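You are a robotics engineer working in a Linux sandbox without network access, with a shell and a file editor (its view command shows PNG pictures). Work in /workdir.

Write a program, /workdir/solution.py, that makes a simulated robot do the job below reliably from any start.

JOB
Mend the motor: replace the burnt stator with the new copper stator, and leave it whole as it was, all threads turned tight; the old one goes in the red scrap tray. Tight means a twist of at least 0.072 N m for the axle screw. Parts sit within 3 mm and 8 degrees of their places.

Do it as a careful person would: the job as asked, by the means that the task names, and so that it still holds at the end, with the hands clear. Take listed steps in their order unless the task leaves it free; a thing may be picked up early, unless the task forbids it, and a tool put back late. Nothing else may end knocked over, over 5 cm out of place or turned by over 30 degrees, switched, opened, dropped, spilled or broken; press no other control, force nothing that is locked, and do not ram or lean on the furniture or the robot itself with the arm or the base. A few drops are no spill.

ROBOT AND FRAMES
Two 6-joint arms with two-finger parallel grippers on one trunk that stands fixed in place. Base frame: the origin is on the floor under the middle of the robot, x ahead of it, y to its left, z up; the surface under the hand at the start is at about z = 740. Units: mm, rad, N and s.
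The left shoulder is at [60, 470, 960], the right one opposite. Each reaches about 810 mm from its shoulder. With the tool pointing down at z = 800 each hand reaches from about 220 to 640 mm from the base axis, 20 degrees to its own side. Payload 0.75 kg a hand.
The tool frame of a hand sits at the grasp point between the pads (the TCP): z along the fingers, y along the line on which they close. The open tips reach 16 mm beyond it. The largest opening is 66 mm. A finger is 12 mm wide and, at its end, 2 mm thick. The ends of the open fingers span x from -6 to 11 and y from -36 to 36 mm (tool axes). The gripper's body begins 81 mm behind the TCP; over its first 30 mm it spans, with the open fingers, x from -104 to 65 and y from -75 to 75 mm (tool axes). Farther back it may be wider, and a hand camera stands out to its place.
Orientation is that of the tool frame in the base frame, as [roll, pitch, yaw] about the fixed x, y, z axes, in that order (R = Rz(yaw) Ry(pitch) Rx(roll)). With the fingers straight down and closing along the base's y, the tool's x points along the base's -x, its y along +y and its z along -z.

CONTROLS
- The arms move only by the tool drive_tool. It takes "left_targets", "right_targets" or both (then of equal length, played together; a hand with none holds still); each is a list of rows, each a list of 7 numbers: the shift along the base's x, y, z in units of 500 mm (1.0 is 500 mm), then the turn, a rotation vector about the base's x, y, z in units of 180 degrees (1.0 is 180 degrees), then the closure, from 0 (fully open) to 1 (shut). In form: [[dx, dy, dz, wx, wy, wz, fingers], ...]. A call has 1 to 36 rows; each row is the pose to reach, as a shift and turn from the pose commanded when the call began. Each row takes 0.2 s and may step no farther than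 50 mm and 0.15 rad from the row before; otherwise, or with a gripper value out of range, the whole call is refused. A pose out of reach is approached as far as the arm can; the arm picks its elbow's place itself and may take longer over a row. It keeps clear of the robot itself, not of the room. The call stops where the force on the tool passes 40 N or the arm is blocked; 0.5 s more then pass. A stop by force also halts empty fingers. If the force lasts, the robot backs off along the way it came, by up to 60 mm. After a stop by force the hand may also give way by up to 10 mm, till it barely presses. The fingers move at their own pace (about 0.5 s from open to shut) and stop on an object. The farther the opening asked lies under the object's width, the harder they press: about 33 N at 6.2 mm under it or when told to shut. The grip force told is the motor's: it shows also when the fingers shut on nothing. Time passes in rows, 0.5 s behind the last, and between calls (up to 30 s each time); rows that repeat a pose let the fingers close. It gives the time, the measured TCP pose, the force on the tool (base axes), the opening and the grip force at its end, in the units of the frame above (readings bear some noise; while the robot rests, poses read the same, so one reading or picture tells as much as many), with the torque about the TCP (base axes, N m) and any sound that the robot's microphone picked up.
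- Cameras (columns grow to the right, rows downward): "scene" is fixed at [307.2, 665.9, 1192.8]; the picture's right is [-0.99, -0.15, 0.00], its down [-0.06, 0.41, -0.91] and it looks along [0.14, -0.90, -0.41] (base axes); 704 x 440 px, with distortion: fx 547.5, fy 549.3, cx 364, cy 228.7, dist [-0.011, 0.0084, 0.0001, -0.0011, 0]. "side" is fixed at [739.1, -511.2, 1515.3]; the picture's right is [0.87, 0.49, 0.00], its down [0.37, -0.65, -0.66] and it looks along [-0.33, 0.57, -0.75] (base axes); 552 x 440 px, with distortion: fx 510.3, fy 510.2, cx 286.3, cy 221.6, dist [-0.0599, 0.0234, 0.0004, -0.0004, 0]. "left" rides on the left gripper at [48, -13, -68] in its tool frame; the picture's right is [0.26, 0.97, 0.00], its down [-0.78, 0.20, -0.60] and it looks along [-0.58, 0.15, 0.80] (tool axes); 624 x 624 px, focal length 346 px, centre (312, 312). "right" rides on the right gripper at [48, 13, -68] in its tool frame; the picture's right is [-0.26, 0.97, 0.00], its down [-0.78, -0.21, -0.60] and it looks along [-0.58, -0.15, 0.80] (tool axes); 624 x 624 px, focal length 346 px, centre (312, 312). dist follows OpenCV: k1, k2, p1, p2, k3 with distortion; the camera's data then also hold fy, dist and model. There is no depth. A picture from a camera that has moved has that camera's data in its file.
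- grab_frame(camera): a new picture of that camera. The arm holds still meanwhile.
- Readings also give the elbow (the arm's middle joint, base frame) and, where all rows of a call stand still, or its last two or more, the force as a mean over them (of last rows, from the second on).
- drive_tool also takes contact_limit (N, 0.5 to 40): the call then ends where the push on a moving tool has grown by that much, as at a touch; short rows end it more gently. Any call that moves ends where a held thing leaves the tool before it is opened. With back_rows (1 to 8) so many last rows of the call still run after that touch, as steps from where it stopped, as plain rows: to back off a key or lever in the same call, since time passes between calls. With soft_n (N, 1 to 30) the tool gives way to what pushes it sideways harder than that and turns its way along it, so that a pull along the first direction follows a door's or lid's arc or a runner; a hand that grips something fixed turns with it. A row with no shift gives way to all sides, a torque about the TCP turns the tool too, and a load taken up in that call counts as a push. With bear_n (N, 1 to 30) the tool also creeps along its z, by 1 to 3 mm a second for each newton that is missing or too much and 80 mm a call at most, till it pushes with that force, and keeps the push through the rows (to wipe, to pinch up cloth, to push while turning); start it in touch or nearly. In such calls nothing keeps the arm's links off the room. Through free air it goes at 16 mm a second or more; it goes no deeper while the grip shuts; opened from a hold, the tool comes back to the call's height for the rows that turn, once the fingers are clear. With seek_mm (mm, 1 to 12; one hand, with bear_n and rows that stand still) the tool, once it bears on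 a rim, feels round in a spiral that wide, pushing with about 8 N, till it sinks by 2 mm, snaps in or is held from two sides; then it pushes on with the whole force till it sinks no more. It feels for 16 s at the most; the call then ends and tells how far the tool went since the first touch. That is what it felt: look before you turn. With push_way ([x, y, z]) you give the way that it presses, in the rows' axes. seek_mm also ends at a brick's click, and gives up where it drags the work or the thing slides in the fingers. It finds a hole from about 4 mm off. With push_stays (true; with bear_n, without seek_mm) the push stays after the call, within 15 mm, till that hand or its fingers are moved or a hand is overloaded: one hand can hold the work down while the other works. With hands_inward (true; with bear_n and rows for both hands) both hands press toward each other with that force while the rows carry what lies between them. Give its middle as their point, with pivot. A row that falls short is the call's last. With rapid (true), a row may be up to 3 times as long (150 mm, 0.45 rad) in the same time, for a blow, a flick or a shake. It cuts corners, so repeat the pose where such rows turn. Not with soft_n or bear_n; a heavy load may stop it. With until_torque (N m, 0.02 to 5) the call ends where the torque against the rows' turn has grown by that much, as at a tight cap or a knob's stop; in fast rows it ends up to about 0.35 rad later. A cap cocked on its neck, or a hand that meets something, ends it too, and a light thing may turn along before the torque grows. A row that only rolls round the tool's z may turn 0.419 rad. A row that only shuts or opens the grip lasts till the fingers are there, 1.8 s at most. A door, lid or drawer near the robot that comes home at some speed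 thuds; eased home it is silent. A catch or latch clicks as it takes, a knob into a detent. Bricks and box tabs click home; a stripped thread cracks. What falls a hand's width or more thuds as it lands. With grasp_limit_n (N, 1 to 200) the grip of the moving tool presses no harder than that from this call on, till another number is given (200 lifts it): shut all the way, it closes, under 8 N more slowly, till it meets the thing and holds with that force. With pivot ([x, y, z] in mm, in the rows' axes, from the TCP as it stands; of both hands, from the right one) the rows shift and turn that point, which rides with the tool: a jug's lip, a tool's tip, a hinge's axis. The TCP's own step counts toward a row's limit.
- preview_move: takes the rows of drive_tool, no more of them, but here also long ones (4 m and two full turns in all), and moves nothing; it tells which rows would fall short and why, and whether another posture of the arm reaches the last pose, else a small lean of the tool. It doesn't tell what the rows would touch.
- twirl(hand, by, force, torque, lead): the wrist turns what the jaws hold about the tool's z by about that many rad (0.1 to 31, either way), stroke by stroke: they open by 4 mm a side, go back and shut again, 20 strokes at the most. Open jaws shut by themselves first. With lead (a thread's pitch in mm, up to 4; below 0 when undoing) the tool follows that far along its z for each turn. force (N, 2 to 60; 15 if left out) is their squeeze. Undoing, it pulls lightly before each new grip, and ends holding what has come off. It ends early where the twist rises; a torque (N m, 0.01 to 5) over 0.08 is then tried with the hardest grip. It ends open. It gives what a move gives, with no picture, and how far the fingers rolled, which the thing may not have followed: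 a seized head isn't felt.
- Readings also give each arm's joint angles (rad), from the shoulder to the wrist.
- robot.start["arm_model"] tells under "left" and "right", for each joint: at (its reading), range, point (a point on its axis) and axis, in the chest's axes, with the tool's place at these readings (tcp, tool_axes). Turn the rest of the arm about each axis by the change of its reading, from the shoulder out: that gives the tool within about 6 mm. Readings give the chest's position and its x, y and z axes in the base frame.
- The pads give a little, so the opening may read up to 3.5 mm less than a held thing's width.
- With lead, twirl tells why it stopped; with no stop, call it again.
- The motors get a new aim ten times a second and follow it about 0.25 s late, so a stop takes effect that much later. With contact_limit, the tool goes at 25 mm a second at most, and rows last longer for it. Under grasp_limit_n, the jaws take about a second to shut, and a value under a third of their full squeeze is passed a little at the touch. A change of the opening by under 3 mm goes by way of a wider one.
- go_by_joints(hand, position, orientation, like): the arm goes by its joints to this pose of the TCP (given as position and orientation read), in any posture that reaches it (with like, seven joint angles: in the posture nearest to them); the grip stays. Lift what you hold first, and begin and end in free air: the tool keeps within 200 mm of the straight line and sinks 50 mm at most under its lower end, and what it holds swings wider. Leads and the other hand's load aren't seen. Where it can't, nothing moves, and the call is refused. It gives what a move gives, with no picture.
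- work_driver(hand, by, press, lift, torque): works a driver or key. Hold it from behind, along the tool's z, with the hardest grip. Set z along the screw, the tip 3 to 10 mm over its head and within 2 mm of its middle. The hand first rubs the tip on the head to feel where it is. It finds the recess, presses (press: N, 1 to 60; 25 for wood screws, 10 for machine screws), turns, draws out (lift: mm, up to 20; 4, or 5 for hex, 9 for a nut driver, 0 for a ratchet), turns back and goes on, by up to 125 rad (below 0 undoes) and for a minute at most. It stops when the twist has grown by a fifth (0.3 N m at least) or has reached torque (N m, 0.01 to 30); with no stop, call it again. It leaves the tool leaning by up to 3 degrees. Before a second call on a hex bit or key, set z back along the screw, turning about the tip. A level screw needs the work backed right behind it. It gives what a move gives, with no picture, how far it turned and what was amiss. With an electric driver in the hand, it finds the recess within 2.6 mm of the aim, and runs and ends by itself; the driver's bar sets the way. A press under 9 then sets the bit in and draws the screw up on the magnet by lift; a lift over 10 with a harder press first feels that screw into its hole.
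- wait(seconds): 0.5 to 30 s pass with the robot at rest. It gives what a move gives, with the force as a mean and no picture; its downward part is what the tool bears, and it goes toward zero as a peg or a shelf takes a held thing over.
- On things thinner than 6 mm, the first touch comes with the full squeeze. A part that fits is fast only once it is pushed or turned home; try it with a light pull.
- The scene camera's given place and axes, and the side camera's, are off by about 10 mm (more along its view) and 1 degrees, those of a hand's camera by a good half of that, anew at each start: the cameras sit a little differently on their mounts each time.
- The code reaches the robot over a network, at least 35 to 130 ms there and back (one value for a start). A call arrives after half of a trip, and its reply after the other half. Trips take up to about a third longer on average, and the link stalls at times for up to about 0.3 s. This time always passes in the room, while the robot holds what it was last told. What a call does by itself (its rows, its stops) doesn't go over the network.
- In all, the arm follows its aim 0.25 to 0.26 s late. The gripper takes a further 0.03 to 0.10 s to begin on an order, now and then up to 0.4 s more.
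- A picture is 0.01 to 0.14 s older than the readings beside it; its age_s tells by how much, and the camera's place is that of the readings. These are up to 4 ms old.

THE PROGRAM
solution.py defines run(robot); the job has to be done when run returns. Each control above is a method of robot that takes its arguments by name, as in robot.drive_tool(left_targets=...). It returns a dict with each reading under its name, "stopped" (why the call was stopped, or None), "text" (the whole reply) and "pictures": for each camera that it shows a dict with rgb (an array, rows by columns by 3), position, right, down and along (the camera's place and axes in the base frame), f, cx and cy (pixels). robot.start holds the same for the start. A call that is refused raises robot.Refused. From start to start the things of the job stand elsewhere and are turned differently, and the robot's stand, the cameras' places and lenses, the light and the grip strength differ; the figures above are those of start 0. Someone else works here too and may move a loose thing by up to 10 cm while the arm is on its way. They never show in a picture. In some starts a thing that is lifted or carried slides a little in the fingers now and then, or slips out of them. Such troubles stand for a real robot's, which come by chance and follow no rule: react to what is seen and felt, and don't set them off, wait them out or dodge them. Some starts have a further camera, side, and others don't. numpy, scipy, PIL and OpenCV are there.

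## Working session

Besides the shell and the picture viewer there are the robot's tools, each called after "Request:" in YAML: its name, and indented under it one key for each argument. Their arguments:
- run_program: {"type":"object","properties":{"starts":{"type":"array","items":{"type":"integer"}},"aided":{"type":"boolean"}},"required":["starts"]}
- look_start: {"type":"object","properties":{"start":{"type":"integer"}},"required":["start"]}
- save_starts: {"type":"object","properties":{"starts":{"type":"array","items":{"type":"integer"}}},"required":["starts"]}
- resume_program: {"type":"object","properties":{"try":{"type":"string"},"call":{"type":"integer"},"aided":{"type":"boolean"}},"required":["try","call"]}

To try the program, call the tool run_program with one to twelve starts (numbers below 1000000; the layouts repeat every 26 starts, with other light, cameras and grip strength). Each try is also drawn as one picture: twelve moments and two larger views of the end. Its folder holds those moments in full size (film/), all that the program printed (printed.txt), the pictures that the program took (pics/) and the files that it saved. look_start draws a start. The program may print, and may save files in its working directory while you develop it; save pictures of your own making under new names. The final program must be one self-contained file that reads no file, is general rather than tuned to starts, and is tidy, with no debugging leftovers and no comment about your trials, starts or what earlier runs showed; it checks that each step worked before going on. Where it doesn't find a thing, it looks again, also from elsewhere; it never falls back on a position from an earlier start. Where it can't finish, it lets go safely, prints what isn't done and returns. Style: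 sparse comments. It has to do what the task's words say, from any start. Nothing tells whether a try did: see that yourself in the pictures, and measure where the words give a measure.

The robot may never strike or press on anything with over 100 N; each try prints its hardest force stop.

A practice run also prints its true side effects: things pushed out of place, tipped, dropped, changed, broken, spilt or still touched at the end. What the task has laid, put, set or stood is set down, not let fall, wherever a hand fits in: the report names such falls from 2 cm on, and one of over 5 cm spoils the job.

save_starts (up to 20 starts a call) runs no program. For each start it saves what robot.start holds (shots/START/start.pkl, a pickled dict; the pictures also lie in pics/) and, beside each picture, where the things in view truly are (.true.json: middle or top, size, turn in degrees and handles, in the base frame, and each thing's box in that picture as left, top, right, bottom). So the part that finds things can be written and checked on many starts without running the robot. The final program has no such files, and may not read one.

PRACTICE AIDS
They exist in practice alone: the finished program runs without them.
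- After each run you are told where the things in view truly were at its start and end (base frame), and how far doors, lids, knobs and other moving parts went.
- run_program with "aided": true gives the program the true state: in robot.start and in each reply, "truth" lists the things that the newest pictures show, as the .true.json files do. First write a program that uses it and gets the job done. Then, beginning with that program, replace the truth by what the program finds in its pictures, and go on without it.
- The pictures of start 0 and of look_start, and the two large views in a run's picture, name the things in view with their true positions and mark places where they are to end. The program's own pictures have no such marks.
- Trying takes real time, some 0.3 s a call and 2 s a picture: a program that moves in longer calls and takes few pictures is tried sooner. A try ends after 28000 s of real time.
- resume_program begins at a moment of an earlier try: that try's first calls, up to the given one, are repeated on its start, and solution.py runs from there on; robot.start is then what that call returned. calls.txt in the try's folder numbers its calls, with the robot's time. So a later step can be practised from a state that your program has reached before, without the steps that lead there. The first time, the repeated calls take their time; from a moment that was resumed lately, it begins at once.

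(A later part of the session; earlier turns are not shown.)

```bash
cd /workdir && cat src/e_bench.py src/f_hands.py
```

```text
def hand_points(arm, width):
    """Points on the hand and on what it holds, in tool axes, and the room that each should keep."""
    near = [[x, side * (width / 2 + y), TIP - d] for d in (0, 6, 13, 22, 32, 44, 58, 72, 86)
            for x in (-1.6 - .36 * d, 3, 8.1 + .2 * d) for y in (0, 2 + .44 * d) for side in (-1, 1)]
    if arm.load:
        near += list(arm.load.body() @ arm.held[0].T + arm.held[1])
    far = np.vstack([grid((18, 27, 0), 9) + [52, -13 * arm.side, -58], grid((85, 75, 0), 15) + [-24, 0, -81],
                     grid((0, 75, 0), 15) + [65, 0, -81], grid((0, 75, 0), 15) + [-135, 0, -111], ring(60, -200, 12)[0]])
    return np.vstack([near, far]), np.r_[np.zeros(len(near)), np.full(len(far), 8.)]


class Bench:
    """What stands on the table. Ground that never showed the table's colour counts as taken."""
    CELL, HALF = 4., (440, 640, 0)

    def __init__(self, parts, tray):
        self.parts, self.tray, self.driver = parts, tray, None
        self.cells = (grid(self.HALF, self.CELL) + [0, 0, TABLE]).reshape(int(2 * self.HALF[0] / self.CELL) + 1, -1, 3)
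        self.free = np.zeros(self.cells.shape[:2], bool)
        self.ground = self.slope = self.room = None

    def add(self, shot):
        p = shot.project(self.cells)
        table = cv2.erode(shot.coloured('table'), disc(2))
        self.free |= (sample(table, p) > .9) & shot.sees(p) & (unit(self.cells - shot.t)[..., 2] < -.4)
        cap = spot_driver(shot)
        self.driver = self.driver if cap is None else cap
        self.redraw()

    def redraw(self):
        """Small patches of taken ground are low things; large ones rise from their edge, as the leaflet does."""
        known = np.min([self.beside(self.cells, solid) for solid in self.solids()], 0) < 8
        taken = (~self.free & ~known).astype(np.uint8)
        large = cv2.morphologyEx(taken, cv2.MORPH_OPEN, disc(int(70 / self.CELL)))
        self.slope = 1.4 * self.CELL * cv2.distanceTransform(large, cv2.DIST_L2, 5)
        self.ground = TABLE + np.clip(self.slope, 8 * taken, 265)
        self.room = self.CELL * cv2.distanceTransform(self.free.astype(np.uint8), cv2.DIST_L2, 5)

    def rule_out(self, place, radius):
        self.free &= np.linalg.norm(self.cells[..., :2] - place[:2], axis=-1) > radius
        self.redraw()

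    def cell(self, P):
        i = np.rint((P[..., :2] + self.HALF[:2]) / self.CELL).astype(int)
        return tuple(np.clip(i[..., k], 0, self.free.shape[k] - 1) for k in (0, 1))

    def on_table(self, place):
        return self.slope[self.cell(place)] < 15

    def solids(self, skip=()):
        """Upright prisms with rounded corners: middle, axes, half sizes, corner radius and top."""
        axle, square = np.zeros(3), np.eye(3)
        solids = [(axle, square, np.add(PLATE, 1), 0, 0), (axle, square, 0, *FLANGE), (axle, square, 0, 7, AXLE)]
        if self.driver is not None:
            solids += [(self.driver, square, 0, 78, 46), (self.driver, square, 0, 17, DRIVER)]
        if self.tray.t is not None:
            (a, b), R, t = self.tray.half, self.tray.R, self.tray.t
            solids += [(t + side * R @ wall, R, half, 1.5, TABLE + self.tray.height) for side in (-1, 1)
                       for wall, half in ((vec(a - 1.5, 0, 0), (0, b)), (vec(0, b - 1.5, 0), (a, 0)))]
        for part in self.parts:
            if part.t is not None and part not in skip:
                solids.append((part.t, square, 0, part.radius, part.t[2] + part.radius * np.sin(tilt(part.R))))
                if isinstance(part, Bell):
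                    solids.append((part.t, square, 0, 9, part.t[2] + 18))
        return solids

    @staticmethod
    def beside(P, solid):
        middle, R, half, radius, _ = solid
        return np.linalg.norm(np.maximum(np.abs((P[..., :2] - middle[:2]) @ R[:2, :2]) - half, 0), axis=-1) - radius

    def gap(self, P, skip=()):
        gap = (P[..., 2] - self.ground[self.cell(P)]) * np.where(self.slope[self.cell(P)] > 8, .6, 1)
        for solid in self.solids(skip):
            side, over = self.beside(P, solid) - 2, P[..., 2] - solid[4]
            gap = np.minimum(gap, np.where((side > 0) & (over > 0), np.hypot(side, over), np.maximum(side, over)))
        return gap

    def clearance(self, arm, p, R, width, skip=()):
        """The least room that the hand has at each of these poses."""
        points, room = hand_points(arm, width)
        return (self.gap(p[..., None, :] + points @ np.swapaxes(R, -1, -2), (*skip, arm.load)) - room).min(-1)

    def spots(self, part):
        """Places on the bare table for a part, with the room around it at each."""
        places = self.cells[::3, ::3]
        room = np.min([self.room[::3, ::3] + 4] + [self.beside(places, solid) for solid in self.solids((part,))], 0) - part.radius
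        return places[room > 10], room[room > 10]


PAD = vec(3, 0, 10)
MARGIN = 14.
HOVER = 45.
CEILING = 280.
# Base x, y and yaw from which the right hand sees the table; the left hand's are their mirror images.
LOOKOUTS = ((300, -400, -.6), (300, -330, 0), (440, -330, -.3), (440, -230, 0), (300, -120, .3), (300, -10, 1))


def heading_of(R):
    return azimuth(np.cross(R[:, 1], UP))


class Hands:
    """Looking, moving, taking and setting down, with either arm."""

    def __init__(self, robot):
        state = dict(robot.start)
        self.right, self.left = Arm(robot, 'right', state), Arm(robot, 'left', state)
        self.bell, self.bearing, self.burnt, self.copper = Bell(), Bearing(), BurntStator(), NewStator(mounted=False)
        self.tray = Tray()
        self.bench = Bench((self.bell, self.bearing, self.burnt, self.copper), self.tray)
        self.busy = None
        self.heading = None

    def travel(self, arm, p, R):
        """Go to a pose, as low as clears what stands on the way."""
        if self.busy not in (None, arm):
            self.rest(self.busy)
        self.busy = arm
        (p0, R0), q0, q1 = arm.pose, arm.q, arm.joints_for(arm.within_reach(p, R), R)
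        q1[5] = np.clip(wrap(q1[5]), -ROLL, ROLL) if abs(q1[5]) > ROLL + .1 else q1[5]
        shares = np.linspace(0, 1, int(max(norm(p - p0) / 12, np.abs(q1 - q0).max() / .06)) + 2)
        turns = np.array([arm.place(q0 + s * (q1 - q0))[1] for s in shares])
        line = p0 + shares[:, None] * (p - p0)
        for height in np.r_[np.arange(min(p0[2], p[2]), CEILING, 8), CEILING]:
            path = np.array([arm.within_reach(np.r_[a[:2], max(a[2], height)], Q) for a, Q in zip(line, turns)])
            if self.bench.clearance(arm, path, turns, arm.width).min() > MARGIN:
                break
        free = path[0][2] < p0[2] + 2 or arm.move(path[0], R0, step=20)
        free = free and arm.play(arm.lead(arm.follow(list(zip(path, turns))[::-2][::-1][1:] or [(path[-1], R)])))
        free = free and (path[-1][2] < p[2] + 2 or arm.move(arm.within_reach(p, R), R, step=20))
        if not free:
            raise Trouble(f'the {arm.hand} hand was stopped on its way')

    def rest(self, arm):
        self.travel(arm, *arm.to_site(vec(300, 400 * arm.side, 1020), facing(0)))
        self.busy = None

    def look(self, arm):
        """A picture; what the hand holds is measured in it, then masked."""
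        shot = arm.look()
        if arm.load:
            part = arm.load
            arm.carry_along()
            if not part.vague:
                self.measure_load(arm, shot)
            cover(shot, part.body() * 1.05 @ part.R.T + part.t)
        return shot

    def measure_load(self, arm, shot):
        part, axes = arm.load, arm.R
        fit = part.fit(shot, part.R, part.t, (7, .4, 9), (.02, .46, .2), axes)
        if not fit:
            raise Trouble(f"can't see how the {part.name} lies in the fingers")
        turn = between(fit.R[:, 2], part.R[:, 2])
        if norm(turn) < .06:
            fit = part.fit(shot, rot(turn) @ fit.R, fit.t, (1, .4, 1), (.008, .008, .05), axes) or fit
        part.R, part.t = fit.R, fit.t
        arm.hold(part)

    def look_at(self, arm, place, height, back=0., turn=0.):
        R = facing(arm.outward(place) + turn)
        p = arm.within_reach(place + height * UP + back * R[:, 0], R)
        while p[2] < CEILING and self.bench.clearance(arm, p, R, OPEN) < MARGIN:
            p = arm.within_reach(p + 8 * UP, R)
        self.travel(arm, p, R)
        if not arm.load and arm.width < OPEN - 3:
            arm.grip(OPEN)
        return self.look(arm)

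    def best_find(self, thing, shots):
        fits = [fit for shot in shots for fit in thing.search(shot) if self.bench.on_table(fit.t)]
        return max(fits, key=lambda fit: fit.match + fit.share + fit.count / 200, default=None)

    def sight(self, thing, shot, shift=8.):
        """Measure a thing anew; tells how far it is from where it was thought to be."""
        fit = thing.fit(shot, thing.R, thing.t, (shift, shift, 4), (.015, .015, .2))
        if not fit:
            raise Lost(thing)
        moved = norm(fit.t - thing.t)
        thing.R, thing.t = levelled(fit.R) if tilt(fit.R) < .1 else fit.R, fit.t
        return moved

    def anchor(self, arm, shot):
        """Put the site where this picture shows the motor's base."""
        fit = fit_outline(shot.greyness(), base_outline, np.eye(3), np.zeros(3), [2, 2, .8, .002, .002, .01], (9, 6, 4, 2.5, 1.5, 1.5))
        if fit.share > .6 and fit.count > 25:
            arm.shift_site(fit.t)
            arm.place_camera(shot)
            if arm.load:
                arm.carry_along()

    def nearer_arm(self, place):
        return self.right if self.right.slack(place, facing(self.right.outward(place), .4)) > 0 else self.left

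    def hunt(self, thing):
        """Look for a thing round its last place, then all over the table."""
        def shots():
            if last is not None:
                arm = self.busy or self.nearer_arm(last)
                for height, back, turn in ((120, 30, 0), (170, 90, 0), (170, 30, 1.2), (170, 30, -1.2)):
                    yield self.look_at(arm, last * [1, 1, 0], height, back, turn)
            for arm in (self.right, self.left):
                for x, y, yaw in LOOKOUTS:
                    self.travel(arm, *arm.to_site(vec(x, -y * arm.side, 1000), facing(-yaw * arm.side)))
                    yield self.look(arm)

        last = thing.t
        for shot in shots():
            fit = isinstance(thing, Part) and not thing.vague and thing.fit(shot, thing.home[0], vec(0, 0, thing.seat), (4, 4, 4), (.02, .02, 1))
            fit = fit or self.best_find(thing, [shot])
            if fit:
                thing.R, thing.t = fit.R, fit.t
                self.bench.add(shot)
                return self.inspect(thing) if isinstance(thing, Part) else None
        raise Trouble(f"can't find the {thing.name}")

    def inspect(self, part):
        """Tilt shows best at a slant, so look from two sides."""
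        arm, finds = self.nearer_arm(part.t), []
        for turn in (0, -1.1, 1.1):
            shot = self.look_at(arm, part.t, 65, 40, turn)
            fit = part.fit(shot, levelled(part.R), part.t, (14, 14, 9), part.doubt)
            if fit:
                slant = np.arccos(unit(shot.t - fit.t) @ fit.R[:, 2])
                finds.append((min(slant, .6) + fit.share, fit))
                if len(finds) > 1 or (slant > .45 and fit.share > .85):
                    break
        if not finds:
            raise Lost(part)
        fit, part.inspected = max(finds, key=lambda find: find[0])[1], True
        part.R, part.t = levelled(fit.R) if tilt(fit.R) < .1 else fit.R, fit.t

    def costs(self, arm, p, R, width, skip=()):
        """How awkward it is to work at these places with the tool's axes R; infinite where it can't be done."""
        p = np.atleast_2d(p)
        aside = np.abs(wrap(np.array([arm.outward(a) for a in p]) - heading_of(R)))
        slack = np.minimum(arm.slack(p, R), arm.slack(p + 25 * UP, R))
        costs = np.where((slack > 6) & (aside < 2.6), np.maximum(14 - slack, 0) * .03, np.inf)
        costs += .3 * (abs(wrap(heading_of(R) - self.heading)) if arm is self.right and self.heading is not None else aside)
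        able = np.isfinite(costs)
        if able.any():
            at, above = (self.bench.clearance(arm, p[able] + rise * UP, R, width, skip) for rise in (0, 10))
            costs[able] += np.where(at > -3, .15 * np.maximum(10 - above, 0), np.inf)
        return costs

    @staticmethod
    def grasp(part, yaw, lean):
        R = part.R @ facing(yaw, lean)
        return part.t - part.depth * part.R[:, 2] - R @ PAD, R

    def best_grasp(self, arm, part):
        """Cost, yaw and lean of the easiest grasp; the yaws put the pads on a stator's teeth."""
        return min((4 * abs(lean) + self.costs(arm, *self.grasp(part, yaw, lean), part.opening, (part,))[0], yaw, lean)
                   for lean in np.arange(0, .65, .1) for yaw in np.arange(12) * np.pi / 6)

    def take(self, arm, part):
        cost, yaw, lean = self.best_grasp(arm, part)
        if cost == np.inf:
            raise Trouble(f"the {arm.hand} hand can't get at the {part.name}")
        mounted = part.mounted
        arm.grip(part.opening)
        p, R = self.grasp(part, yaw, lean)
        self.travel(arm, p + HOVER * part.R[:, 2], R)
        for rise, side in ((24, 2.), (0, .7), (None, 0)):
            shot = arm.look()
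            if mounted:
                self.anchor(arm, shot)
            if not (mounted and part.vague) and self.sight(part, shot) > (4 if rise is None else 12):
                raise Lost(part, 'has been moved')
            if rise is not None:
                p, R = self.grasp(part, yaw, lean)
                arm.land(p + rise * part.R[:, 2], R, side, 1.4 * side, 4, 12 * part.R[:, 2], worst=9)
        if norm(arm.p - p) > 4:
            raise Trouble(f"the fingers don't get round the {part.name}")
        arm.grip(0)
        if abs(arm.width - part.width) > 2.5:
            raise Lost(part, "isn't in the grip as it should be")
        if mounted:
            part.home = levelled(part.R), np.clip(part.t, -1, 1) * [1, 1, 0]
        arm.hold(part)
        arm.held[1][1] = 0
        self.lift(arm, mounted)

    def lift(self, arm, mounted):
        part, (p, R) = arm.load, arm.pose
        under = FLANGE[0] + part.radius + 6 - norm(part.t[:2])
        if not mounted and under > 0 and part.t[2] < FLANGE[1]:
            p = p + under * unit(part.t * [1, 1, 0]) + 2 * UP
            arm.move(p, R, step=3)
        clear = AXLE + 8 + part.height - part.seat if mounted else 20
        for rise in (7, 14, clear):
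            arm.move(arm.within_reach(p + rise * UP, R), R, step=4 if rise < 15 else 8)
            if arm.p[2] < p[2] + rise - 7.5:
                arm.move(p, R, step=4)
                self.release(arm)
                raise Stuck(f"the {part.name} doesn't come up")

    def release(self, arm):
        arm.relax()
        part = arm.let_go()
        arm.grip(part.opening)
        p, R = arm.pose
        arm.move(arm.within_reach(p + HOVER * UP, R), R, step=12)

    def best_set_down(self, arm, places, costs):
        """Cost, place and tool axes of the easiest way to stand the load on one of the places."""
        order = np.argsort(costs)
        flat = rot(between(arm.R @ arm.held[0][:, 2], UP)) @ arm.R
        best = np.inf, None, None
        for base in [spin(-heading_of(flat)) @ flat] + [facing(0, lean) for lean in np.arange(0, .65, .1)]:
            tipped = tilt(base @ arm.held[0])
            for yaw in np.arange(12) * np.pi / 6 if tipped < .32 else ():
                R, extra = spin(yaw) @ base, 5 * tipped
                able = order[(arm.slack(self.standing(arm, places[order], R), R) > 6) & (costs[order] + extra < best[0])][:40]
                if len(able):
                    total = costs[able] + extra + self.costs(arm, self.standing(arm, places[able], R), R, arm.load.opening)
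                    if total.min() < best[0]:
                        best = total.min(), places[able[total.argmin()]], R
        return best

    @staticmethod
    def standing(arm, place, R):
        """The tool's position at which its load just touches the ground at place."""
        body = (arm.load.body() @ arm.held[0].T + arm.held[1]) @ R.T
        return place - np.r_[body[:, :2].mean(0), body[:, 2].min()]

    def set_down(self, arm, place, R):
        p = self.standing(arm, place, R)
        arm.land(p + 9 * UP, R, 2, 2, 2)
        for depth in (7, 13, 19):
            arm.move(p - depth * UP, R, step=4)
            if arm.p[2] - p[2] > 3.5 - depth:
                break
        if arm.p[2] - p[2] > 4.5:
            arm.move(p + 30 * UP, R, step=10)
            return False
        part = arm.load
        self.release(arm)
        part.R, part.t = levelled(part.R), np.r_[part.t[:2], place[2] + part.height]
        return True

    def park(self, arm, taker):
        """Stand the load on the bare table, where the arm taker can take it straight from above."""
        part = arm.load
        for _ in range(5):
            arm.carry_along()
            places, room = self.bench.spots(part)
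            costs = np.linalg.norm(places[:, :2] - part.t[:2], axis=1) / 200 + np.maximum(40 - room, 0) / 25
            costs += np.clip(16 - taker.slack(places + 20 * UP, DOWN), 0, None) / 12
            for other in self.bench.parts:
                if other is not part and other.t is not None and not other.mounted:
                    costs += np.maximum((140 if other is self.copper else 90) - np.linalg.norm(places - other.t, axis=1), 0) / 40
            cost, place, R = self.best_set_down(arm, places, costs)
            if cost == np.inf:
                break
            self.travel(arm, self.standing(arm, place, R) + 40 * UP, R)
            shot = self.look(arm)
            if shot.share('table', place + grid((part.radius + 4,) * 2 + (0,), 4), unseen=1.) > .85 and self.set_down(arm, place, R):
                return self.sight(part, arm.look())
            self.bench.rule_out(place, 30)
        raise Trouble(f'no place to put the {part.name}')
```

```bash
cd /workdir && cat src/g_job.py main.py dbg.py; cat s.py dev/common.py dev/ed.py dev/t8.py
```

```text
# The screw stands this far along the tool's x, so that its head lies well on the pads.
PINCH = 1.5
LOW = .8


class Job(Hands):
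    def __init__(self, robot):
        super().__init__(robot)
        self.screw, self.on_washer = Screw(), None

    def survey(self):
        """Find the motor, calibrate each arm on it, and map the table."""
        right, left = self.right, self.left
        left.jump(left.joints_for(*left.to_site(vec(300, 400, 1020), facing(0))))
        shots = []
        for x, y, yaw in LOOKOUTS:
            p, R = right.to_site(vec(x, y, 1000), facing(yaw))
            right.move(p, R) if right.in_step else right.jump(right.joints_for(p, R))
            shots.append(right.look())
        self.busy = right
        fits = [fit for fit in (spot_motor(shot, np.arange(-1.5, 1.6, .1)) for shot in shots) if fit]
        if not fits:
            raise Trouble("can't find the motor")
        best = max(fits, key=lambda fit: fit.count)
        right.shift_site(best.t * [1, 1, 0])
        right.site = right.site[0] @ spin(azimuth(best.R[:, 0])), right.site[1]
        self.calibrate(right, shots, ((70, 190, -.6, .1), (100, 175, -.2, .3), (25, 180, -1.2, 0), (10, 120, -.6, 0)))
        left.site, left_shots = right.site, []
        for x, y, yaw in LOOKOUTS[1::3]:
            self.travel(left, *left.to_site(vec(x, -y, 1000), facing(-yaw)))
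            left_shots.append(left.look())
        self.calibrate(left, left_shots, ((300, 215, 0, .35), (220, 190, .5, .35), (170, 170, -.4, .3), (130, 140, 0, .4)))
        for thing in (self.tray, self.copper):
            fit = self.best_find(thing, shots + left_shots)
            if fit:
                thing.R, thing.t = fit.R, fit.t
        self.bench.redraw()
        self.heading = heading_of(self.grasp(self.burnt, self.best_grasp(right, self.burnt)[1], 0)[1])

    def calibrate(self, arm, shots, stances):
        def use(shot):
            arm.place_camera(shot)
            fit = spot_motor(shot, (-.1, 0, .1))
            if fit and norm(fit.t[:2]) < (30 if arm.views else 90):
                arm.calibrate(shot, fit)

        def chart():
            for shot in shots if arm.views else ():
                arm.place_camera(shot)
                self.bench.add(shot)

        for shot in shots:
            use(shot)
        if arm is self.right:
            chart()
        for back, height, turn, lean in stances:
            outward = arm.outward(np.zeros(3))
            R = facing(outward + turn, lean)
            p = arm.within_reach(height * UP - back * spin(outward)[:, 0], R)
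            while p[2] < CEILING and self.bench.clearance(arm, p, R, OPEN) < 1.5 * MARGIN:
                p = arm.within_reach(p + 8 * UP, R)
            self.travel(arm, p, R)
            shots.append(arm.look())
            use(shots[-1])
        if len(arm.views) < 2 or np.abs(arm.offsets).max() > .16:
            arm.views, arm.offsets = [], np.zeros(6)
            raise Trouble(f"the {arm.hand} hand doesn't see the motor well enough")
        chart()

    def over_screw(self, roll):
        """Bring the open fingers over the screw with the wrist at roll; tells how far the screw stands out."""
        arm = self.right
        arm.grip(26)
        near = self.busy is arm and norm(arm.p[:2]) < 8 and arm.p[2] < SCREW + 25 and tilt(arm.R) < .03
        if not (near and arm.in_step):
            R = levelled(arm.R) if near else facing(arm.outward(np.zeros(3)) - roll)
            self.travel(arm, (SCREW + 28) * UP, R)
            arm.jump(arm.joints_for((SCREW + 21) * UP, R))
        arm.roll(roll)
        shot = arm.look()
        self.anchor(arm, shot)
        fit = self.screw.fit(shot, np.eye(3), (SCREW + 4) * UP, (.3, .3, 6), (.01, .01, 0))
        if not fit:
            raise Trouble("can't see the screw's head")
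        self.screw.t = fit.t
        return fit.t[2] - SCREW, shot

    def pinch(self, rise):
        """Shut the fingers on the screw's head; while that is low, their tips rest on the washer."""
        arm = self.right
        R = levelled(arm.R)
        axis = self.screw.t * [1, 1, 0] - PINCH * R[:, 0]
        if rise < LOW or self.on_washer is None:
            arm.land(axis + (SCREW + 14.2) * UP, R, .6, 1, rise=8 * UP)
            arm.grip(13)
            arm.move(axis + (SCREW + 8) * UP, R, step=2.5)
            self.on_washer = float(np.clip(arm.p[2], SCREW + 10, SCREW + 13.5))
            p = axis + (arm.p[2] - .8) * UP
        else:
            p = axis + (self.on_washer + 1 + min(rise, 4) / 2) * UP
            miss = arm.p - p
            if norm(miss[:2]) > .9 or abs(miss[2]) > .5 + min(rise, 4) / 6:
                arm.land(p, R, .6, .5, rise=8 * UP)
        arm.play([np.r_[(arm.joints_for(p, R) + arm.sag)[:5], arm.aim[5]]])
        arm.grip(0)
        return 6.5 < arm.width < 10

    def undo_screw(self):
        strokes = spare = 0
        for _ in range(20):
            rise, _ = self.over_screw(ROLL)
            if self.pinch(rise) and self.right.roll(-ROLL):
                strokes, spare = strokes + 1, spare + (rise > 3.5)
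                if spare == 3 or strokes == 12:
                    return
        raise Trouble("the screw doesn't come out")

    def tighten(self):
        """Turn the screw in, and on with the hardest grip till its head twice fails to follow the fingers."""
        before, stalls = None, 0
        for _ in range(30):
            rise, shot = self.over_screw(-ROLL)
            recess = self.screw.recess(shot)
            stalls = stalls + 1 if before is not None and likeness(recess, before) > .87 else 0
            if stalls == 2:
                return
            before = None
            if self.pinch(rise):
                before = recess if rise < LOW else None
                self.right.roll(ROLL if rise > LOW else np.pi / 4 + np.pi / 2 * np.clip(int(rise / .25), 1, 3) - ROLL)
        raise Trouble("the screw doesn't get tight")

    def take_off(self, part):
        arm = self.right
        if arm.load is not part:
            if not part.mounted:
                return
            try:
                self.take(arm, part)
            except Stuck:
                if part is self.bell:
                    self.undo_screw()
                raise
        self.park(arm, arm)

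    def scrap(self):
        part, tray = self.burnt, self.tray
        for _ in range(8):
            if tray.t is None:
                self.hunt(tray)
            arm = next((arm for arm in (self.right, self.left) if arm.load is part), None)
            if arm is None:
                if tray.holds(part.t):
                    return
                arm = self.right if part.mounted else self.arm_for(part, self.nearer_arm(tray.t))
                self.take(arm, part)
            places = tray.places(part.radius + 6)
            cost, place, R = self.best_set_down(arm, places, np.linalg.norm(places - tray.t, axis=1) / 40)
            if cost == np.inf:
                self.park(arm, self.left if arm is self.right else self.right)
                self.take(self.left if arm is self.right else self.right, part)
                continue
            self.travel(arm, self.standing(arm, place, R) + 75 * UP, R)
            if self.sight(tray, self.look(arm), 20) < 6:
                self.travel(arm, self.standing(arm, place, R) + 45 * UP, R)
                if self.set_down(arm, place, R):
                    self.sight(part, arm.look())
        raise Trouble("the burnt stator isn't in the tray")

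    def arm_for(self, part, wanted):
        return min((self.right, self.left), key=lambda arm: self.best_grasp(arm, part)[0] + (arm is not wanted))

    def seat_pose(self, part):
        """Cost and tool axes with which the right hand best holds its load upright on the axle, turned as it was."""
        arm, options = self.right, []
        for turn in np.arange(0, 6.2, part.period or np.pi / 6):
            R = spin(turn) @ part.home[0] @ arm.held[0].T
            p = part.seat * UP - R @ arm.held[1]
            reach = arm.slack(p + 60 * UP, R) > 0 and tilt(R) < .2
            options.append((self.costs(arm, p, R, part.opening, self.bench.parts)[0] if reach else np.inf, R))
        return min(options, key=lambda option: option[0])

    def fetch(self, part):
        """Get a part into the right hand so that it can go on the axle, by way of the table if need be."""
        right = self.right
        for _ in range(4):
            if part not in (right.load, self.left.load):
                if part.t is None:
                    self.hunt(part)
                elif part is self.copper and not part.inspected:
                    self.inspect(part)
                self.take(self.arm_for(part, right), part)
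            arm = right if right.load is part else self.left
            self.look(arm)
            if arm is right and self.seat_pose(part)[0] < np.inf:
                return
            self.park(arm, right)
        raise Trouble(f"can't get a good hold of the {part.name}")

    def put_on(self, part):
        arm = self.right
        if part.mounted and arm.load is not part:
            return
        self.fetch(part)
        R = self.seat_pose(part)[1]
        clear, aim = AXLE + part.height - part.seat, part.home[1]

        def at(rise):
            return aim + (part.seat + rise) * UP - R @ arm.held[1]

        self.travel(arm, at(clear + 18), R)
        self.anchor(arm, self.look(arm))
        for aim in part.home[1] + np.vstack([np.zeros((2, 3)), ring(part.play, 0, 6)[0]]):
            for _ in range(3):
                cost, R = self.seat_pose(part)
                if cost == np.inf:
                    raise Trouble(f'the {part.name} has turned in the fingers')
                arm.land(at(part.entry + 4), R, .35, 1, worst=6)
                self.anchor(arm, self.look(arm))
                foot = part.t - part.height * part.R[:, 2] - aim
                if norm(foot[:2]) < .5 and tilt(part.R) < .04:
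                    break
            for rise in np.r_[np.arange(part.entry - 6, 2, -8), -5]:
                arm.move(at(rise), R, step=2.5)
                left = arm.p[2] - at(0)[2]
                if left > max(rise + 4, 1.8):
                    break
            else:
                self.release(arm)
                shot = arm.look()
                self.anchor(arm, shot)
                self.sight(part, shot, 4)
                if not part.mounted:
                    raise Trouble(f"the {part.name} doesn't sit on the axle")
                return
            arm.move(at(part.entry + 10), R, step=6)
        raise Trouble(f"the {part.name} doesn't go on the axle")

    def recover(self):
        arm = self.busy
        if arm:
            if not arm.load:
                arm.relax()
                arm.grip(min(OPEN, arm.width + 14))
            p, R = arm.pose
            if p[2] < 130:
                arm.move(arm.within_reach(p + 45 * UP, R), R, step=10)

    def attempt(self, step, *args):
        lost = None
        for remaining in range(5, -1, -1):
            try:
                if lost:
                    self.hunt(lost)
                lost = None
                return step(*args)
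            except Trouble as trouble:
                if not remaining:
                    raise
                print(f'{trouble}; trying again')
                lost = getattr(trouble, 'thing', lost)
                self.recover()

    def steps(self):
        return [('look over the table', self.survey), ('undo the screw', self.undo_screw),
                ('take off the rotor bell', self.take_off, self.bell), ('take off the bearing', self.take_off, self.bearing),
                ('put the burnt stator in the tray', self.scrap), ('put on the copper stator', self.put_on, self.copper),
                ('put on the bearing', self.put_on, self.bearing), ('put on the rotor bell', self.put_on, self.bell),
                ('turn the screw tight', self.tighten)]

    def withdraw(self):
        arm = self.busy
        if arm:
            if arm.load:
                self.park(arm, arm)
            self.recover()
            self.rest(arm)


def run(robot):
    job = Job(robot)
    steps = job.steps()
    try:
        while steps:
            job.attempt(*steps[0][1:])
            steps.pop(0)
    except (Trouble, robot.Refused) as trouble:
        print(f'Gave up: {trouble}. Not done: ' + '; '.join(step[0] for step in steps) + '.')
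    try:
        job.attempt(job.withdraw)
    except (Trouble, robot.Refused) as trouble:
        print(f'The hands are not clear: {trouble}.')


import pickle, builtins, time, os, sys, types, traceback
np.set_printoptions(precision=2, suppress=True, linewidth=220)
LOG = []
_G = globals()
_f = open('out.txt', 'w')
def print(*a, **k):
    builtins.print(*a, **k, file=_f, flush=True)
NAMES = {'rotor bell': 'rotor bell', 'bearing': 'ball bearing', 'copper stator': 'copper stator', 'burnt stator': 'burnt stator', 'scrap tray': 'red scrap tray'}
class Spy:
    def __init__(s, robot):
        global SPY
        SPY = s; s.r = robot; s.start = robot.start; s.Refused = robot.Refused; s.known = {}; s.n = 0; s.t = 0; s.motor = None; s.take(robot.start)
    def take(s, r):
        s.t = r.get('t', s.t)
        for t in r.get('truth') or []:
            if 'centre' in t: s.known[t['name']] = dict(t, n=s.n)
        if s.motor is None and 'rotor bell' in s.known: s.motor = np.array(s.known['rotor bell']['centre']) * [1, 1, 0] + [0, 0, 750]
    def __getattr__(s, name):
        f = getattr(s.r, name)
        def g(**k):
            s.n += 1
            try: r = f(**k)
            except s.Refused as e:
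                print('  #%d %s REFUSED' % (s.n, name), e); raise
            s.take(r)
            extra = [l for l in r['text'].split('\n') if not l.startswith(('left_', 'right_', 'chest', 't:', 'taken', 'right joints', 'left joints', 'stopped in'))]
            if extra or r['stopped']: print('  #%d %.0fs %s' % (s.n, s.t, name), {a: b for a, b in k.items() if 'targets' not in a and name != 'go_by_joints'}, r['stopped'], extra)
            return r
        return g
    def true(s, name):
        t = s.known.get(NAMES.get(name, name))
        return '' if not t else 'TRUE %s y%d t%d (%d)' % (np.array(t['centre']) - s.motor, t['yaw'], t['tilt'], s.n - t['n'])
TAG = ['']
def wrapm(cls, name, after=None, before=None):
    f = getattr(cls, name)
    def g(self, *a, **k):
        n = SPY.n
        if before: before(self, *a, **k)
        r = f(self, *a, **k)
        if after: after(self, r, SPY.n - n, *a, **k)
        return r
    setattr(cls, name, g)
def _lk(self, s, n):
    s.log = dict(n=SPY.n, hand=self.hand, tag=TAG[0], R=s.R, t=s.t, q=s.q, w=self.width, pose=self.pose, site=self.site, balance=self.balance, held=self.load and self.held, load=self.load and self.load.name,
        truth={k: (v['centre'], v['yaw'], v['tilt']) for k, v in SPY.known.items()}, motor=SPY.motor, mount=self.mount, offsets=self.offsets, time=SPY.t, fits=[]); LOG.append(s.log)
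wrapm(Arm, 'look', _lk)
wrapm(Arm, 'place_camera', lambda self, r, n, s: hasattr(s, 'log') and s.log.update(R=s.R, t=s.t, pose=self.place(s.q), site=self.site))
wrapm(Arm, 'land', lambda self, r, n, p, R, *a, **k: print('      land', r, n, 'at', p, 'miss', self.p - p, np.degrees(rotvec(self.R @ R.T)).round(1), 'sag', (self.sag * 1000).round(0)))
wrapm(Arm, 'calibrate', lambda self, r, n, s, f: print('    cal', self.hand, '%.2f' % f.share, f.count, f.t, 'site', self.site[1], np.degrees(self.offsets)))
wrapm(Arm, 'shift_site', lambda self, r, n, by: print('      shift', by))
def _fit(self, f, n, shot, R, t, *a, **k):
    if f and hasattr(shot, 'log'):
        P = self.outline((shot.t - f.t) @ f.R)[0]; shot.log['marks'] = np.vstack([shot.log.get('marks', np.zeros((0, 2))), shot.project(P @ f.R.T + f.t)]); shot.log['fits'].append((self.name, f.R, f.t))
    if TAG[0] != 'survey': print('      #%d fit' % SPY.n, self.name, *(('m%.2f s%.2f n%d' % (f.match, f.share, f.count), f.t, 'd', f.t - t, np.degrees(between(UP, f.R[:, 2]))[:2].round(1), 'y%.1f' % np.degrees(azimuth(f.R[:, 0]))) if f else ('NONE', t)), SPY.true(self.name))
wrapm(Thing, 'fit', _fit)
wrapm(Hands, 'travel', lambda self, r, n, arm, p, R: print('    #%d travel' % SPY.n, arm.hand, n, p.round(0), 'yaw %.0f lean %.0f' % (np.degrees(heading_of(R)), np.degrees(tilt(R))), 'miss', (arm.p - p).round(0)))
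wrapm(Hands, 'best_grasp', lambda self, r, n, arm, part: print('    grasp', arm.hand, part.name, np.array(r)))
wrapm(Hands, 'best_set_down', lambda self, r, n, arm, *a: print('    spot', arm.hand, '%.2f' % r[0], r[1]))
wrapm(Hands, 'lift', lambda self, r, n, arm, m: print('    lifted', arm.p, 'w', arm.width, 'held', arm.held[1]), lambda self, arm, m: print('    #%d gripped' % SPY.n, arm.p, 'w', arm.width))
wrapm(Hands, 'measure_load', lambda self, r, n, arm, s: print('      held', arm.held[1], np.degrees(between(-UP, arm.held[0][:, 2]))[:2].round(1), 'w', arm.width))
wrapm(Hands, 'release', None, lambda self, arm: (arm.carry_along(), print('    #%d release at' % SPY.n, arm.load.t, 'F', arm.reading('contact_force'))))
wrapm(Hands, 'hunt', None, lambda self, t: print('  HUNT', t.name, t.t))
wrapm(Job, 'over_screw', lambda self, r, n, roll: print('    #%d screw %.2f' % (SPY.n, r[0]), SPY.true('axle screw'), SPY.true('brass cup washer')))
wrapm(Job, 'pinch', lambda self, r, n, lift: print('    pinch %.1f' % lift, r, n, 'w', self.right.width, self.right.p, 'rest %.2f' % self.on_washer))
_likeness = likeness
def likeness(a, b):
    r = _likeness(a, b); print('    likeness %.3f' % r); return r
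def _reg():
    m = types.ModuleType(_G['__name__']); m.__dict__.update(_G); sys.modules[_G['__name__']] = m
def save(job, i):
    _reg(); job.right.robot = job.left.robot = None
    pickle.dump((SPY.n, SPY.motor, SPY.known, job), open('state_%s.pkl' % i, 'wb')); job.right.robot = job.left.robot = SPY
def load(path):
    _reg(); SPY.n, SPY.motor, SPY.known, job = pickle.load(open(path, 'rb')); job.right.robot = job.left.robot = SPY
    return job
RESUME = None
STOP = 99
def run(robot):
    robot = Spy(robot); t0 = time.time()
    try:
        job, first = (load('/workdir/runs/%s/state_%d.pkl' % RESUME), RESUME[1]) if RESUME else (Job(robot), 0)
        for i, (name, *step) in enumerate(job.steps() + [('withdraw', job.withdraw)]):
            if i < first or STOP <= i: continue
            save(job, i); TAG[0] = step[0].__name__ + (' ' + step[1].name if step[1:] else '')
            print('STEP %d %s: call %d, %.0f s, real %.0f s' % (i, name, SPY.n, SPY.t, time.time() - t0))
            job.attempt(*step)
            if i == 0: print('   things', job.tray.t, job.copper.t, 'driver', job.bench.driver, 'heading', np.degrees(job.heading), job.right.mount_known, job.left.mount_known)
        print('DONE call %d, %.0f s, real %.0f s' % (SPY.n, SPY.t, time.time() - t0))
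    except Exception: print(traceback.format_exc())
    finally: pickle.dump(LOG, open('log.pkl', 'wb'))
import sys,glob,re,os
D=sorted(glob.glob('/workdir/runs/*')); n=sys.argv[1] if len(sys.argv)>1 else os.path.basename(D[-1])[:3]
for d in sorted((d for d in D if os.path.basename(d).startswith(n)),key=lambda d:int(re.findall(r'start(\d+)',d)[0])):
    f=d+'/out.txt'
    L=open(f if os.path.exists(f) else d+'/printed.txt').read().split('\n'); step=''
    print('==',os.path.basename(d),' '.join(re.findall(r'call (\d+)',l)[0] for l in L if l.startswith(('STEP','DONE'))),'land-fail',sum('land False' in l for l in L),[l for l in L if l.startswith('DONE')] or 'NOT DONE')
    call=''
    for i,l in enumerate(L):
        if l.startswith('STEP'): step=l[5]
        m=re.search(r'#(\d+)',l); call=m.group(1) if m else call
        if l and not l.startswith(('STEP','DONE','   ','  File')) : print('   s%s #%s L%d'%(step,call,i+1),l[:230])
import glob,pickle,sys,json,os
import numpy as np
for f in sorted(glob.glob('/workdir/src/*.py')): exec(compile(open(f).read(),f,'exec'))
np.set_printoptions(precision=2,suppress=True,linewidth=190)
def start(n): return pickle.load(open('/workdir/shots/%d/start.pkl'%n,'rb'))
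def chain(n,hand='right'):
    d=start(n); return Chain(d['arm_model'][hand],np.array(d['chest position']))
def truth(n):
    t={}
    for f in glob.glob('/workdir/shots/%d/pics/*.true.json'%n):
        for x in json.load(open(f))['things']: t[x['name']]=x
    return t
def rundir(run):
    if run=='-': return sorted(glob.glob('/workdir/runs/*'))[-1]
    g=glob.glob('/workdir/runs/'+run) or glob.glob('/workdir/runs/'+run+'*'); return sorted(g)[0]
def log(run):
    d=rundir(run); L=pickle.load(open(d+'/log.pkl','rb'))
    F=sorted((f for f in glob.glob(d+'/pics/*.png') if not os.path.basename(f).startswith('000')),key=lambda f:int(os.path.basename(f).split('_')[0]))
    if L and 'rgb' not in L[0]:
        for e,f in zip(L[::-1],F[::-1]): e['file']=f
        if len(F)!=len(L): print('pictures',len(F),'log',len(L))
    return L
def shot_of(d):
    if 'rgb' in d:
        s=Shot(dict(rgb=d['rgb'],f=345.6,cx=312,cy=312),d['R'],d['t'],white_balance(d)); s.covered=np.unpackbits(d['covered']).reshape(624,624); return s
    j=json.load(open(d['file'][:-4]+'.json'))
    s=Shot(dict(rgb=cv2.imread(d['file'])[...,::-1],f=j['f'],cx=j['cx'],cy=j['cy']),d['R'],d['t'],d['balance']); cover_fingers(s,*d['pose'],d['w']); s.q=d['q']; return s
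def nice(s,gamma=.7): return (255*(np.clip(s.image,0,255)/255.)**gamma).astype(np.uint8)
def crop(s,c,half,size=300,marks=(),text=''):
    x0,y0=np.asarray(c)-half; k=size/(2*half); M=np.array([[k,0,-x0*k],[0,k,-y0*k]])
    im=cv2.warpAffine(nice(s),M,(size,size),flags=cv2.INTER_CUBIC)
    for u in marks: cv2.circle(im,tuple(np.round((u-[x0,y0])*k).astype(int).tolist()),1 if size>=400 else 0,(0,255,0),-1)
    cv2.putText(im,text,(3,14),0,.45,(255,255,0),1); return im
def sheet(ims,cols,name='/workdir/m.png'):
    ims=list(ims)
    while len(ims)%cols: ims.append(ims[0]*0)
    cv2.imwrite(name,np.vstack([np.hstack(ims[i:i+cols]) for i in range(0,len(ims),cols)])[...,::-1])
def rel(d,name):
    m=np.array(d['motor'] if 'motor' in d else d['truth']['rotor bell'][0])*[1,1,0]+[0,0,750]; return np.array(d['truth'][name][0])-m
def sub(f,a,b,n=1):
    f='/workdir/'+f if '/' in f or f.endswith('.py') else __import__('glob').glob('/workdir/src/'+f+'*')[0]
    s=open(f).read(); assert s.count(a)==n or (n==0 and a in s),(f,s.count(a),a); open(f,'w').write(s.replace(a,b))
def cut(f,a,b,new=''):
    f='/workdir/'+f if '/' in f or f.endswith('.py') else __import__('glob').glob('/workdir/src/'+f+'*')[0]
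    s=open(f).read(); assert s.count(a)==1,(f,s.count(a),a); i=s.index(a); j=len(s) if b is None else s.index(b,i+1); open(f,'w').write(s[:i]+new+s[j:])
exec(open('/workdir/dev/common.py').read())
ims=[]
for r in ('032_start0','032_start2','032_start6','032_start12','032_start14','032_start17','032_start25'):
    L=[d for d in log(r) if d['tag']=='scrap']; k=0
    for d in L[::max(1,len(L)//14)]:
        if 'burnt stator' not in d['truth']: continue
        s=shot_of(d); c=rel(d,'burnt stator'); p=s.project(c)
        if s.sees(p) and k<4 and (norm(c[:2])>30 or k==0): ims.append(crop(s,p,38*346/norm(s.t-c),250,(),'%s %d'%(r[9:],d['n']))); k+=1
sheet(ims,7)
```

```bash
cd /workdir && python3 s.py 032 | cut -c1-200 | head -120
```

```text
== 032_start0 0 34 112 136 161 land-fail 3 NOT DONE
   s4 #185 L120 the burnt stator is not where it was; trying again
   s4 #185 L121   HUNT burnt stator [-164.    141.01    7.  ]
   s4 #199 L136 the burnt stator is not where it was; trying again
   s4 #199 L137   HUNT burnt stator [-126.46    3.1    16.56]
   s4 #221 L158 the burnt stator is not where it was; trying again
   s4 #221 L159   HUNT burnt stator [ 3.59 -1.11 26.86]
   s4 #244 L181 the fingers don't get round the burnt stator; trying again
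   s4 #260 L191 the burnt stator isn't in the grip as it should be; trying again
   s4 #260 L192   HUNT burnt stator [-8.03 -0.47 38.96]
   s4 #279 L207 Traceback (most recent call last):
   s4 #279 L221 <run_path>.Lost: the burnt stator is not where it was
== 032_start2 0 34 102 126 154 land-fail 4 NOT DONE
   s4 #267 L190 the burnt stator is not where it was; trying again
   s4 #267 L191   HUNT burnt stator [-164.26   72.13   12.05]
   s4 #282 L208 the burnt stator is not where it was; trying again
   s4 #282 L209   HUNT burnt stator [-178.67  -17.63    9.91]
   s4 #424 L322 the burnt stator is not where it was; trying again
   s4 #424 L323   HUNT burnt stator [-164.42   68.01    9.85]
   s4 #615 L475 the burnt stator isn't in the tray; trying again
   s4 #718 L554 the burnt stator has been moved; trying again
   s4 #718 L555   HUNT burnt stator [-162.72   63.35    9.46]
   s4 #907 L705 Traceback (most recent call last):
   s4 #907 L713 <run_path>.Trouble: the burnt stator isn't in the tray
== 032_start6 0 34 184 209 248 land-fail 19 NOT DONE
   s1 #111 L63   #111 164s drive_tool {} stopped in row 14 (right hand): the held thing left the tool; the commanded pose is now the measured one []
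   s3 #220 L127 the fingers don't get round the bearing; trying again
   s4 #405 L254 the burnt stator doesn't come up; trying again
   s4 #450 L285   #450 641s drive_tool {} stopped in row 1 (right hand): the held thing left the tool; the commanded pose is now the measured one []
   s4 #450 L286 the burnt stator slipped out of the fingers; trying again
   s4 #450 L287   HUNT burnt stator [-163.59  125.48   36.23]
   s4 #640 L420 the burnt stator doesn't come up; trying again
   s4 #843 L561 the burnt stator isn't in the tray; trying again
   s4 #872 L578 the burnt stator doesn't come up; trying again
   s4 #1084 L719 Traceback (most recent call last):
   s4 #1084 L727 <run_path>.Trouble: the burnt stator isn't in the tray
== 032_start8 0 34 104 161 land-fail 4 NOT DONE
   s1 #75 L44   #75 124s drive_tool {} stopped in row 14 (right hand): the held thing left the tool; the commanded pose is now the measured one []
   s2 #149 L90 the rotor bell doesn't come up; trying again
   s3 #149 L93 the right hand can't get at the bearing; trying again
   s3 #149 L95 the right hand can't get at the bearing; trying again
   s3 #149 L97 the right hand can't get at the bearing; trying again
   s3 #149 L99 the right hand can't get at the bearing; trying again
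   s3 #149 L101 the right hand can't get at the bearing; trying again
   s3 #149 L103 Traceback (most recent call last):
   s3 #149 L114 <run_path>.Trouble: the right hand can't get at the bearing
== 032_start12 0 34 105 126 151 land-fail 2 NOT DONE
   s4 #201 L143 the burnt stator is not where it was; trying again
   s4 #201 L144   HUNT burnt stator [-172.64   47.74    7.55]
   s4 #397 L291 the burnt stator isn't in the tray; trying again
   s4 #471 L340 the burnt stator doesn't come up; trying again
   s4 #514 L369 the burnt stator doesn't come up; trying again
   s4 #598 L430 the burnt stator doesn't come up; trying again
   s4 #785 L571 Traceback (most recent call last):
   s4 #785 L579 <run_path>.Trouble: the burnt stator isn't in the tray
== 032_start14 0 34 99 120 142 land-fail 2 NOT DONE
   s4 #249 L182 the burnt stator doesn't come up; trying again
   s4 #291 L211 the burnt stator doesn't come up; trying again
   s4 #482 L352 the burnt stator isn't in the tray; trying again
   s4 #642 L465 the burnt stator doesn't come up; trying again
   s4 #680 L493 the burnt stator slipped out of the fingers; trying again
   s4 #684 L494   #684 964s drive_tool {} stopped in row 1 (right hand): the held thing left the tool; the commanded pose is now the measured one []
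   s4 #684 L495   HUNT burnt stator [-163.11  150.04   28.24]
   s4 #884 L643 Traceback (most recent call last):
   s4 #884 L651 <run_path>.Trouble: the burnt stator isn't in the tray
== 032_start17 0 34 122 146 170 land-fail 4 NOT DONE
   s4 #225 L155 the burnt stator doesn't come up; trying again
   s4 #248 L170   #248 368s drive_tool {} stopped in row 6 (right hand): the held thing left the tool; the commanded pose is now the measured one []
   s4 #248 L171 the burnt stator slipped out of the fingers; trying again
   s4 #248 L172   HUNT burnt stator [-178.1   165.58   20.12]
   s4 #285 L200 the burnt stator is not where it was; trying again
   s4 #285 L201   HUNT burnt stator [-176.37  165.79    9.57]
   s4 #332 L239 the burnt stator doesn't come up; trying again
   s4 #417 L302   #417 613s drive_tool {} stopped in row 5 (left hand): the held thing left the tool; the commanded pose is now the measured one []
   s4 #417 L303 the burnt stator slipped out of the fingers; trying again
   s4 #417 L304   HUNT burnt stator [-180.8   159.33   20.56]
   s4 #533 L389 Traceback (most recent call last):
   s4 #533 L405 <run_path>.Stuck: the burnt stator doesn't come up
== 032_start25 0 34 142 229 253 land-fail 4 NOT DONE
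   s2 #201 L113 the rotor bell doesn't come up; trying again
   s4 #468 L293 the burnt stator isn't in the tray; trying again
   s4 #664 L422 the burnt stator isn't in the tray; trying again
   s4 #672 L426   #672 990s drive_tool {} stopped in row 5 (right hand): the held thing left the tool; the commanded pose is now the measured one []
   s4 #672 L427 the burnt stator slipped out of the fingers; trying again
   s4 #672 L428   HUNT burnt stator [-153.52  294.26   21.63]
   s4 #700 L449   #700 1033s drive_tool {} stopped in row 1 (left hand): the held thing left the tool; the commanded pose is now the measured one []
   s4 #700 L450 the burnt stator slipped out of the fingers; trying again
   s4 #700 L451   HUNT burnt stator [-150.98  302.99   33.96]
   s4 #924 L601 the burnt stator isn't in the tray; trying again
   s4 #929 L604   #929 1390s drive_tool {} stopped in row 9 (left hand): the held thing left the tool; the commanded pose is now the measured one []
   s4 #929 L605 Traceback (most recent call last):
   s4 #929 L624 <run_path>.Lost: the burnt stator slipped out of the fingers
```

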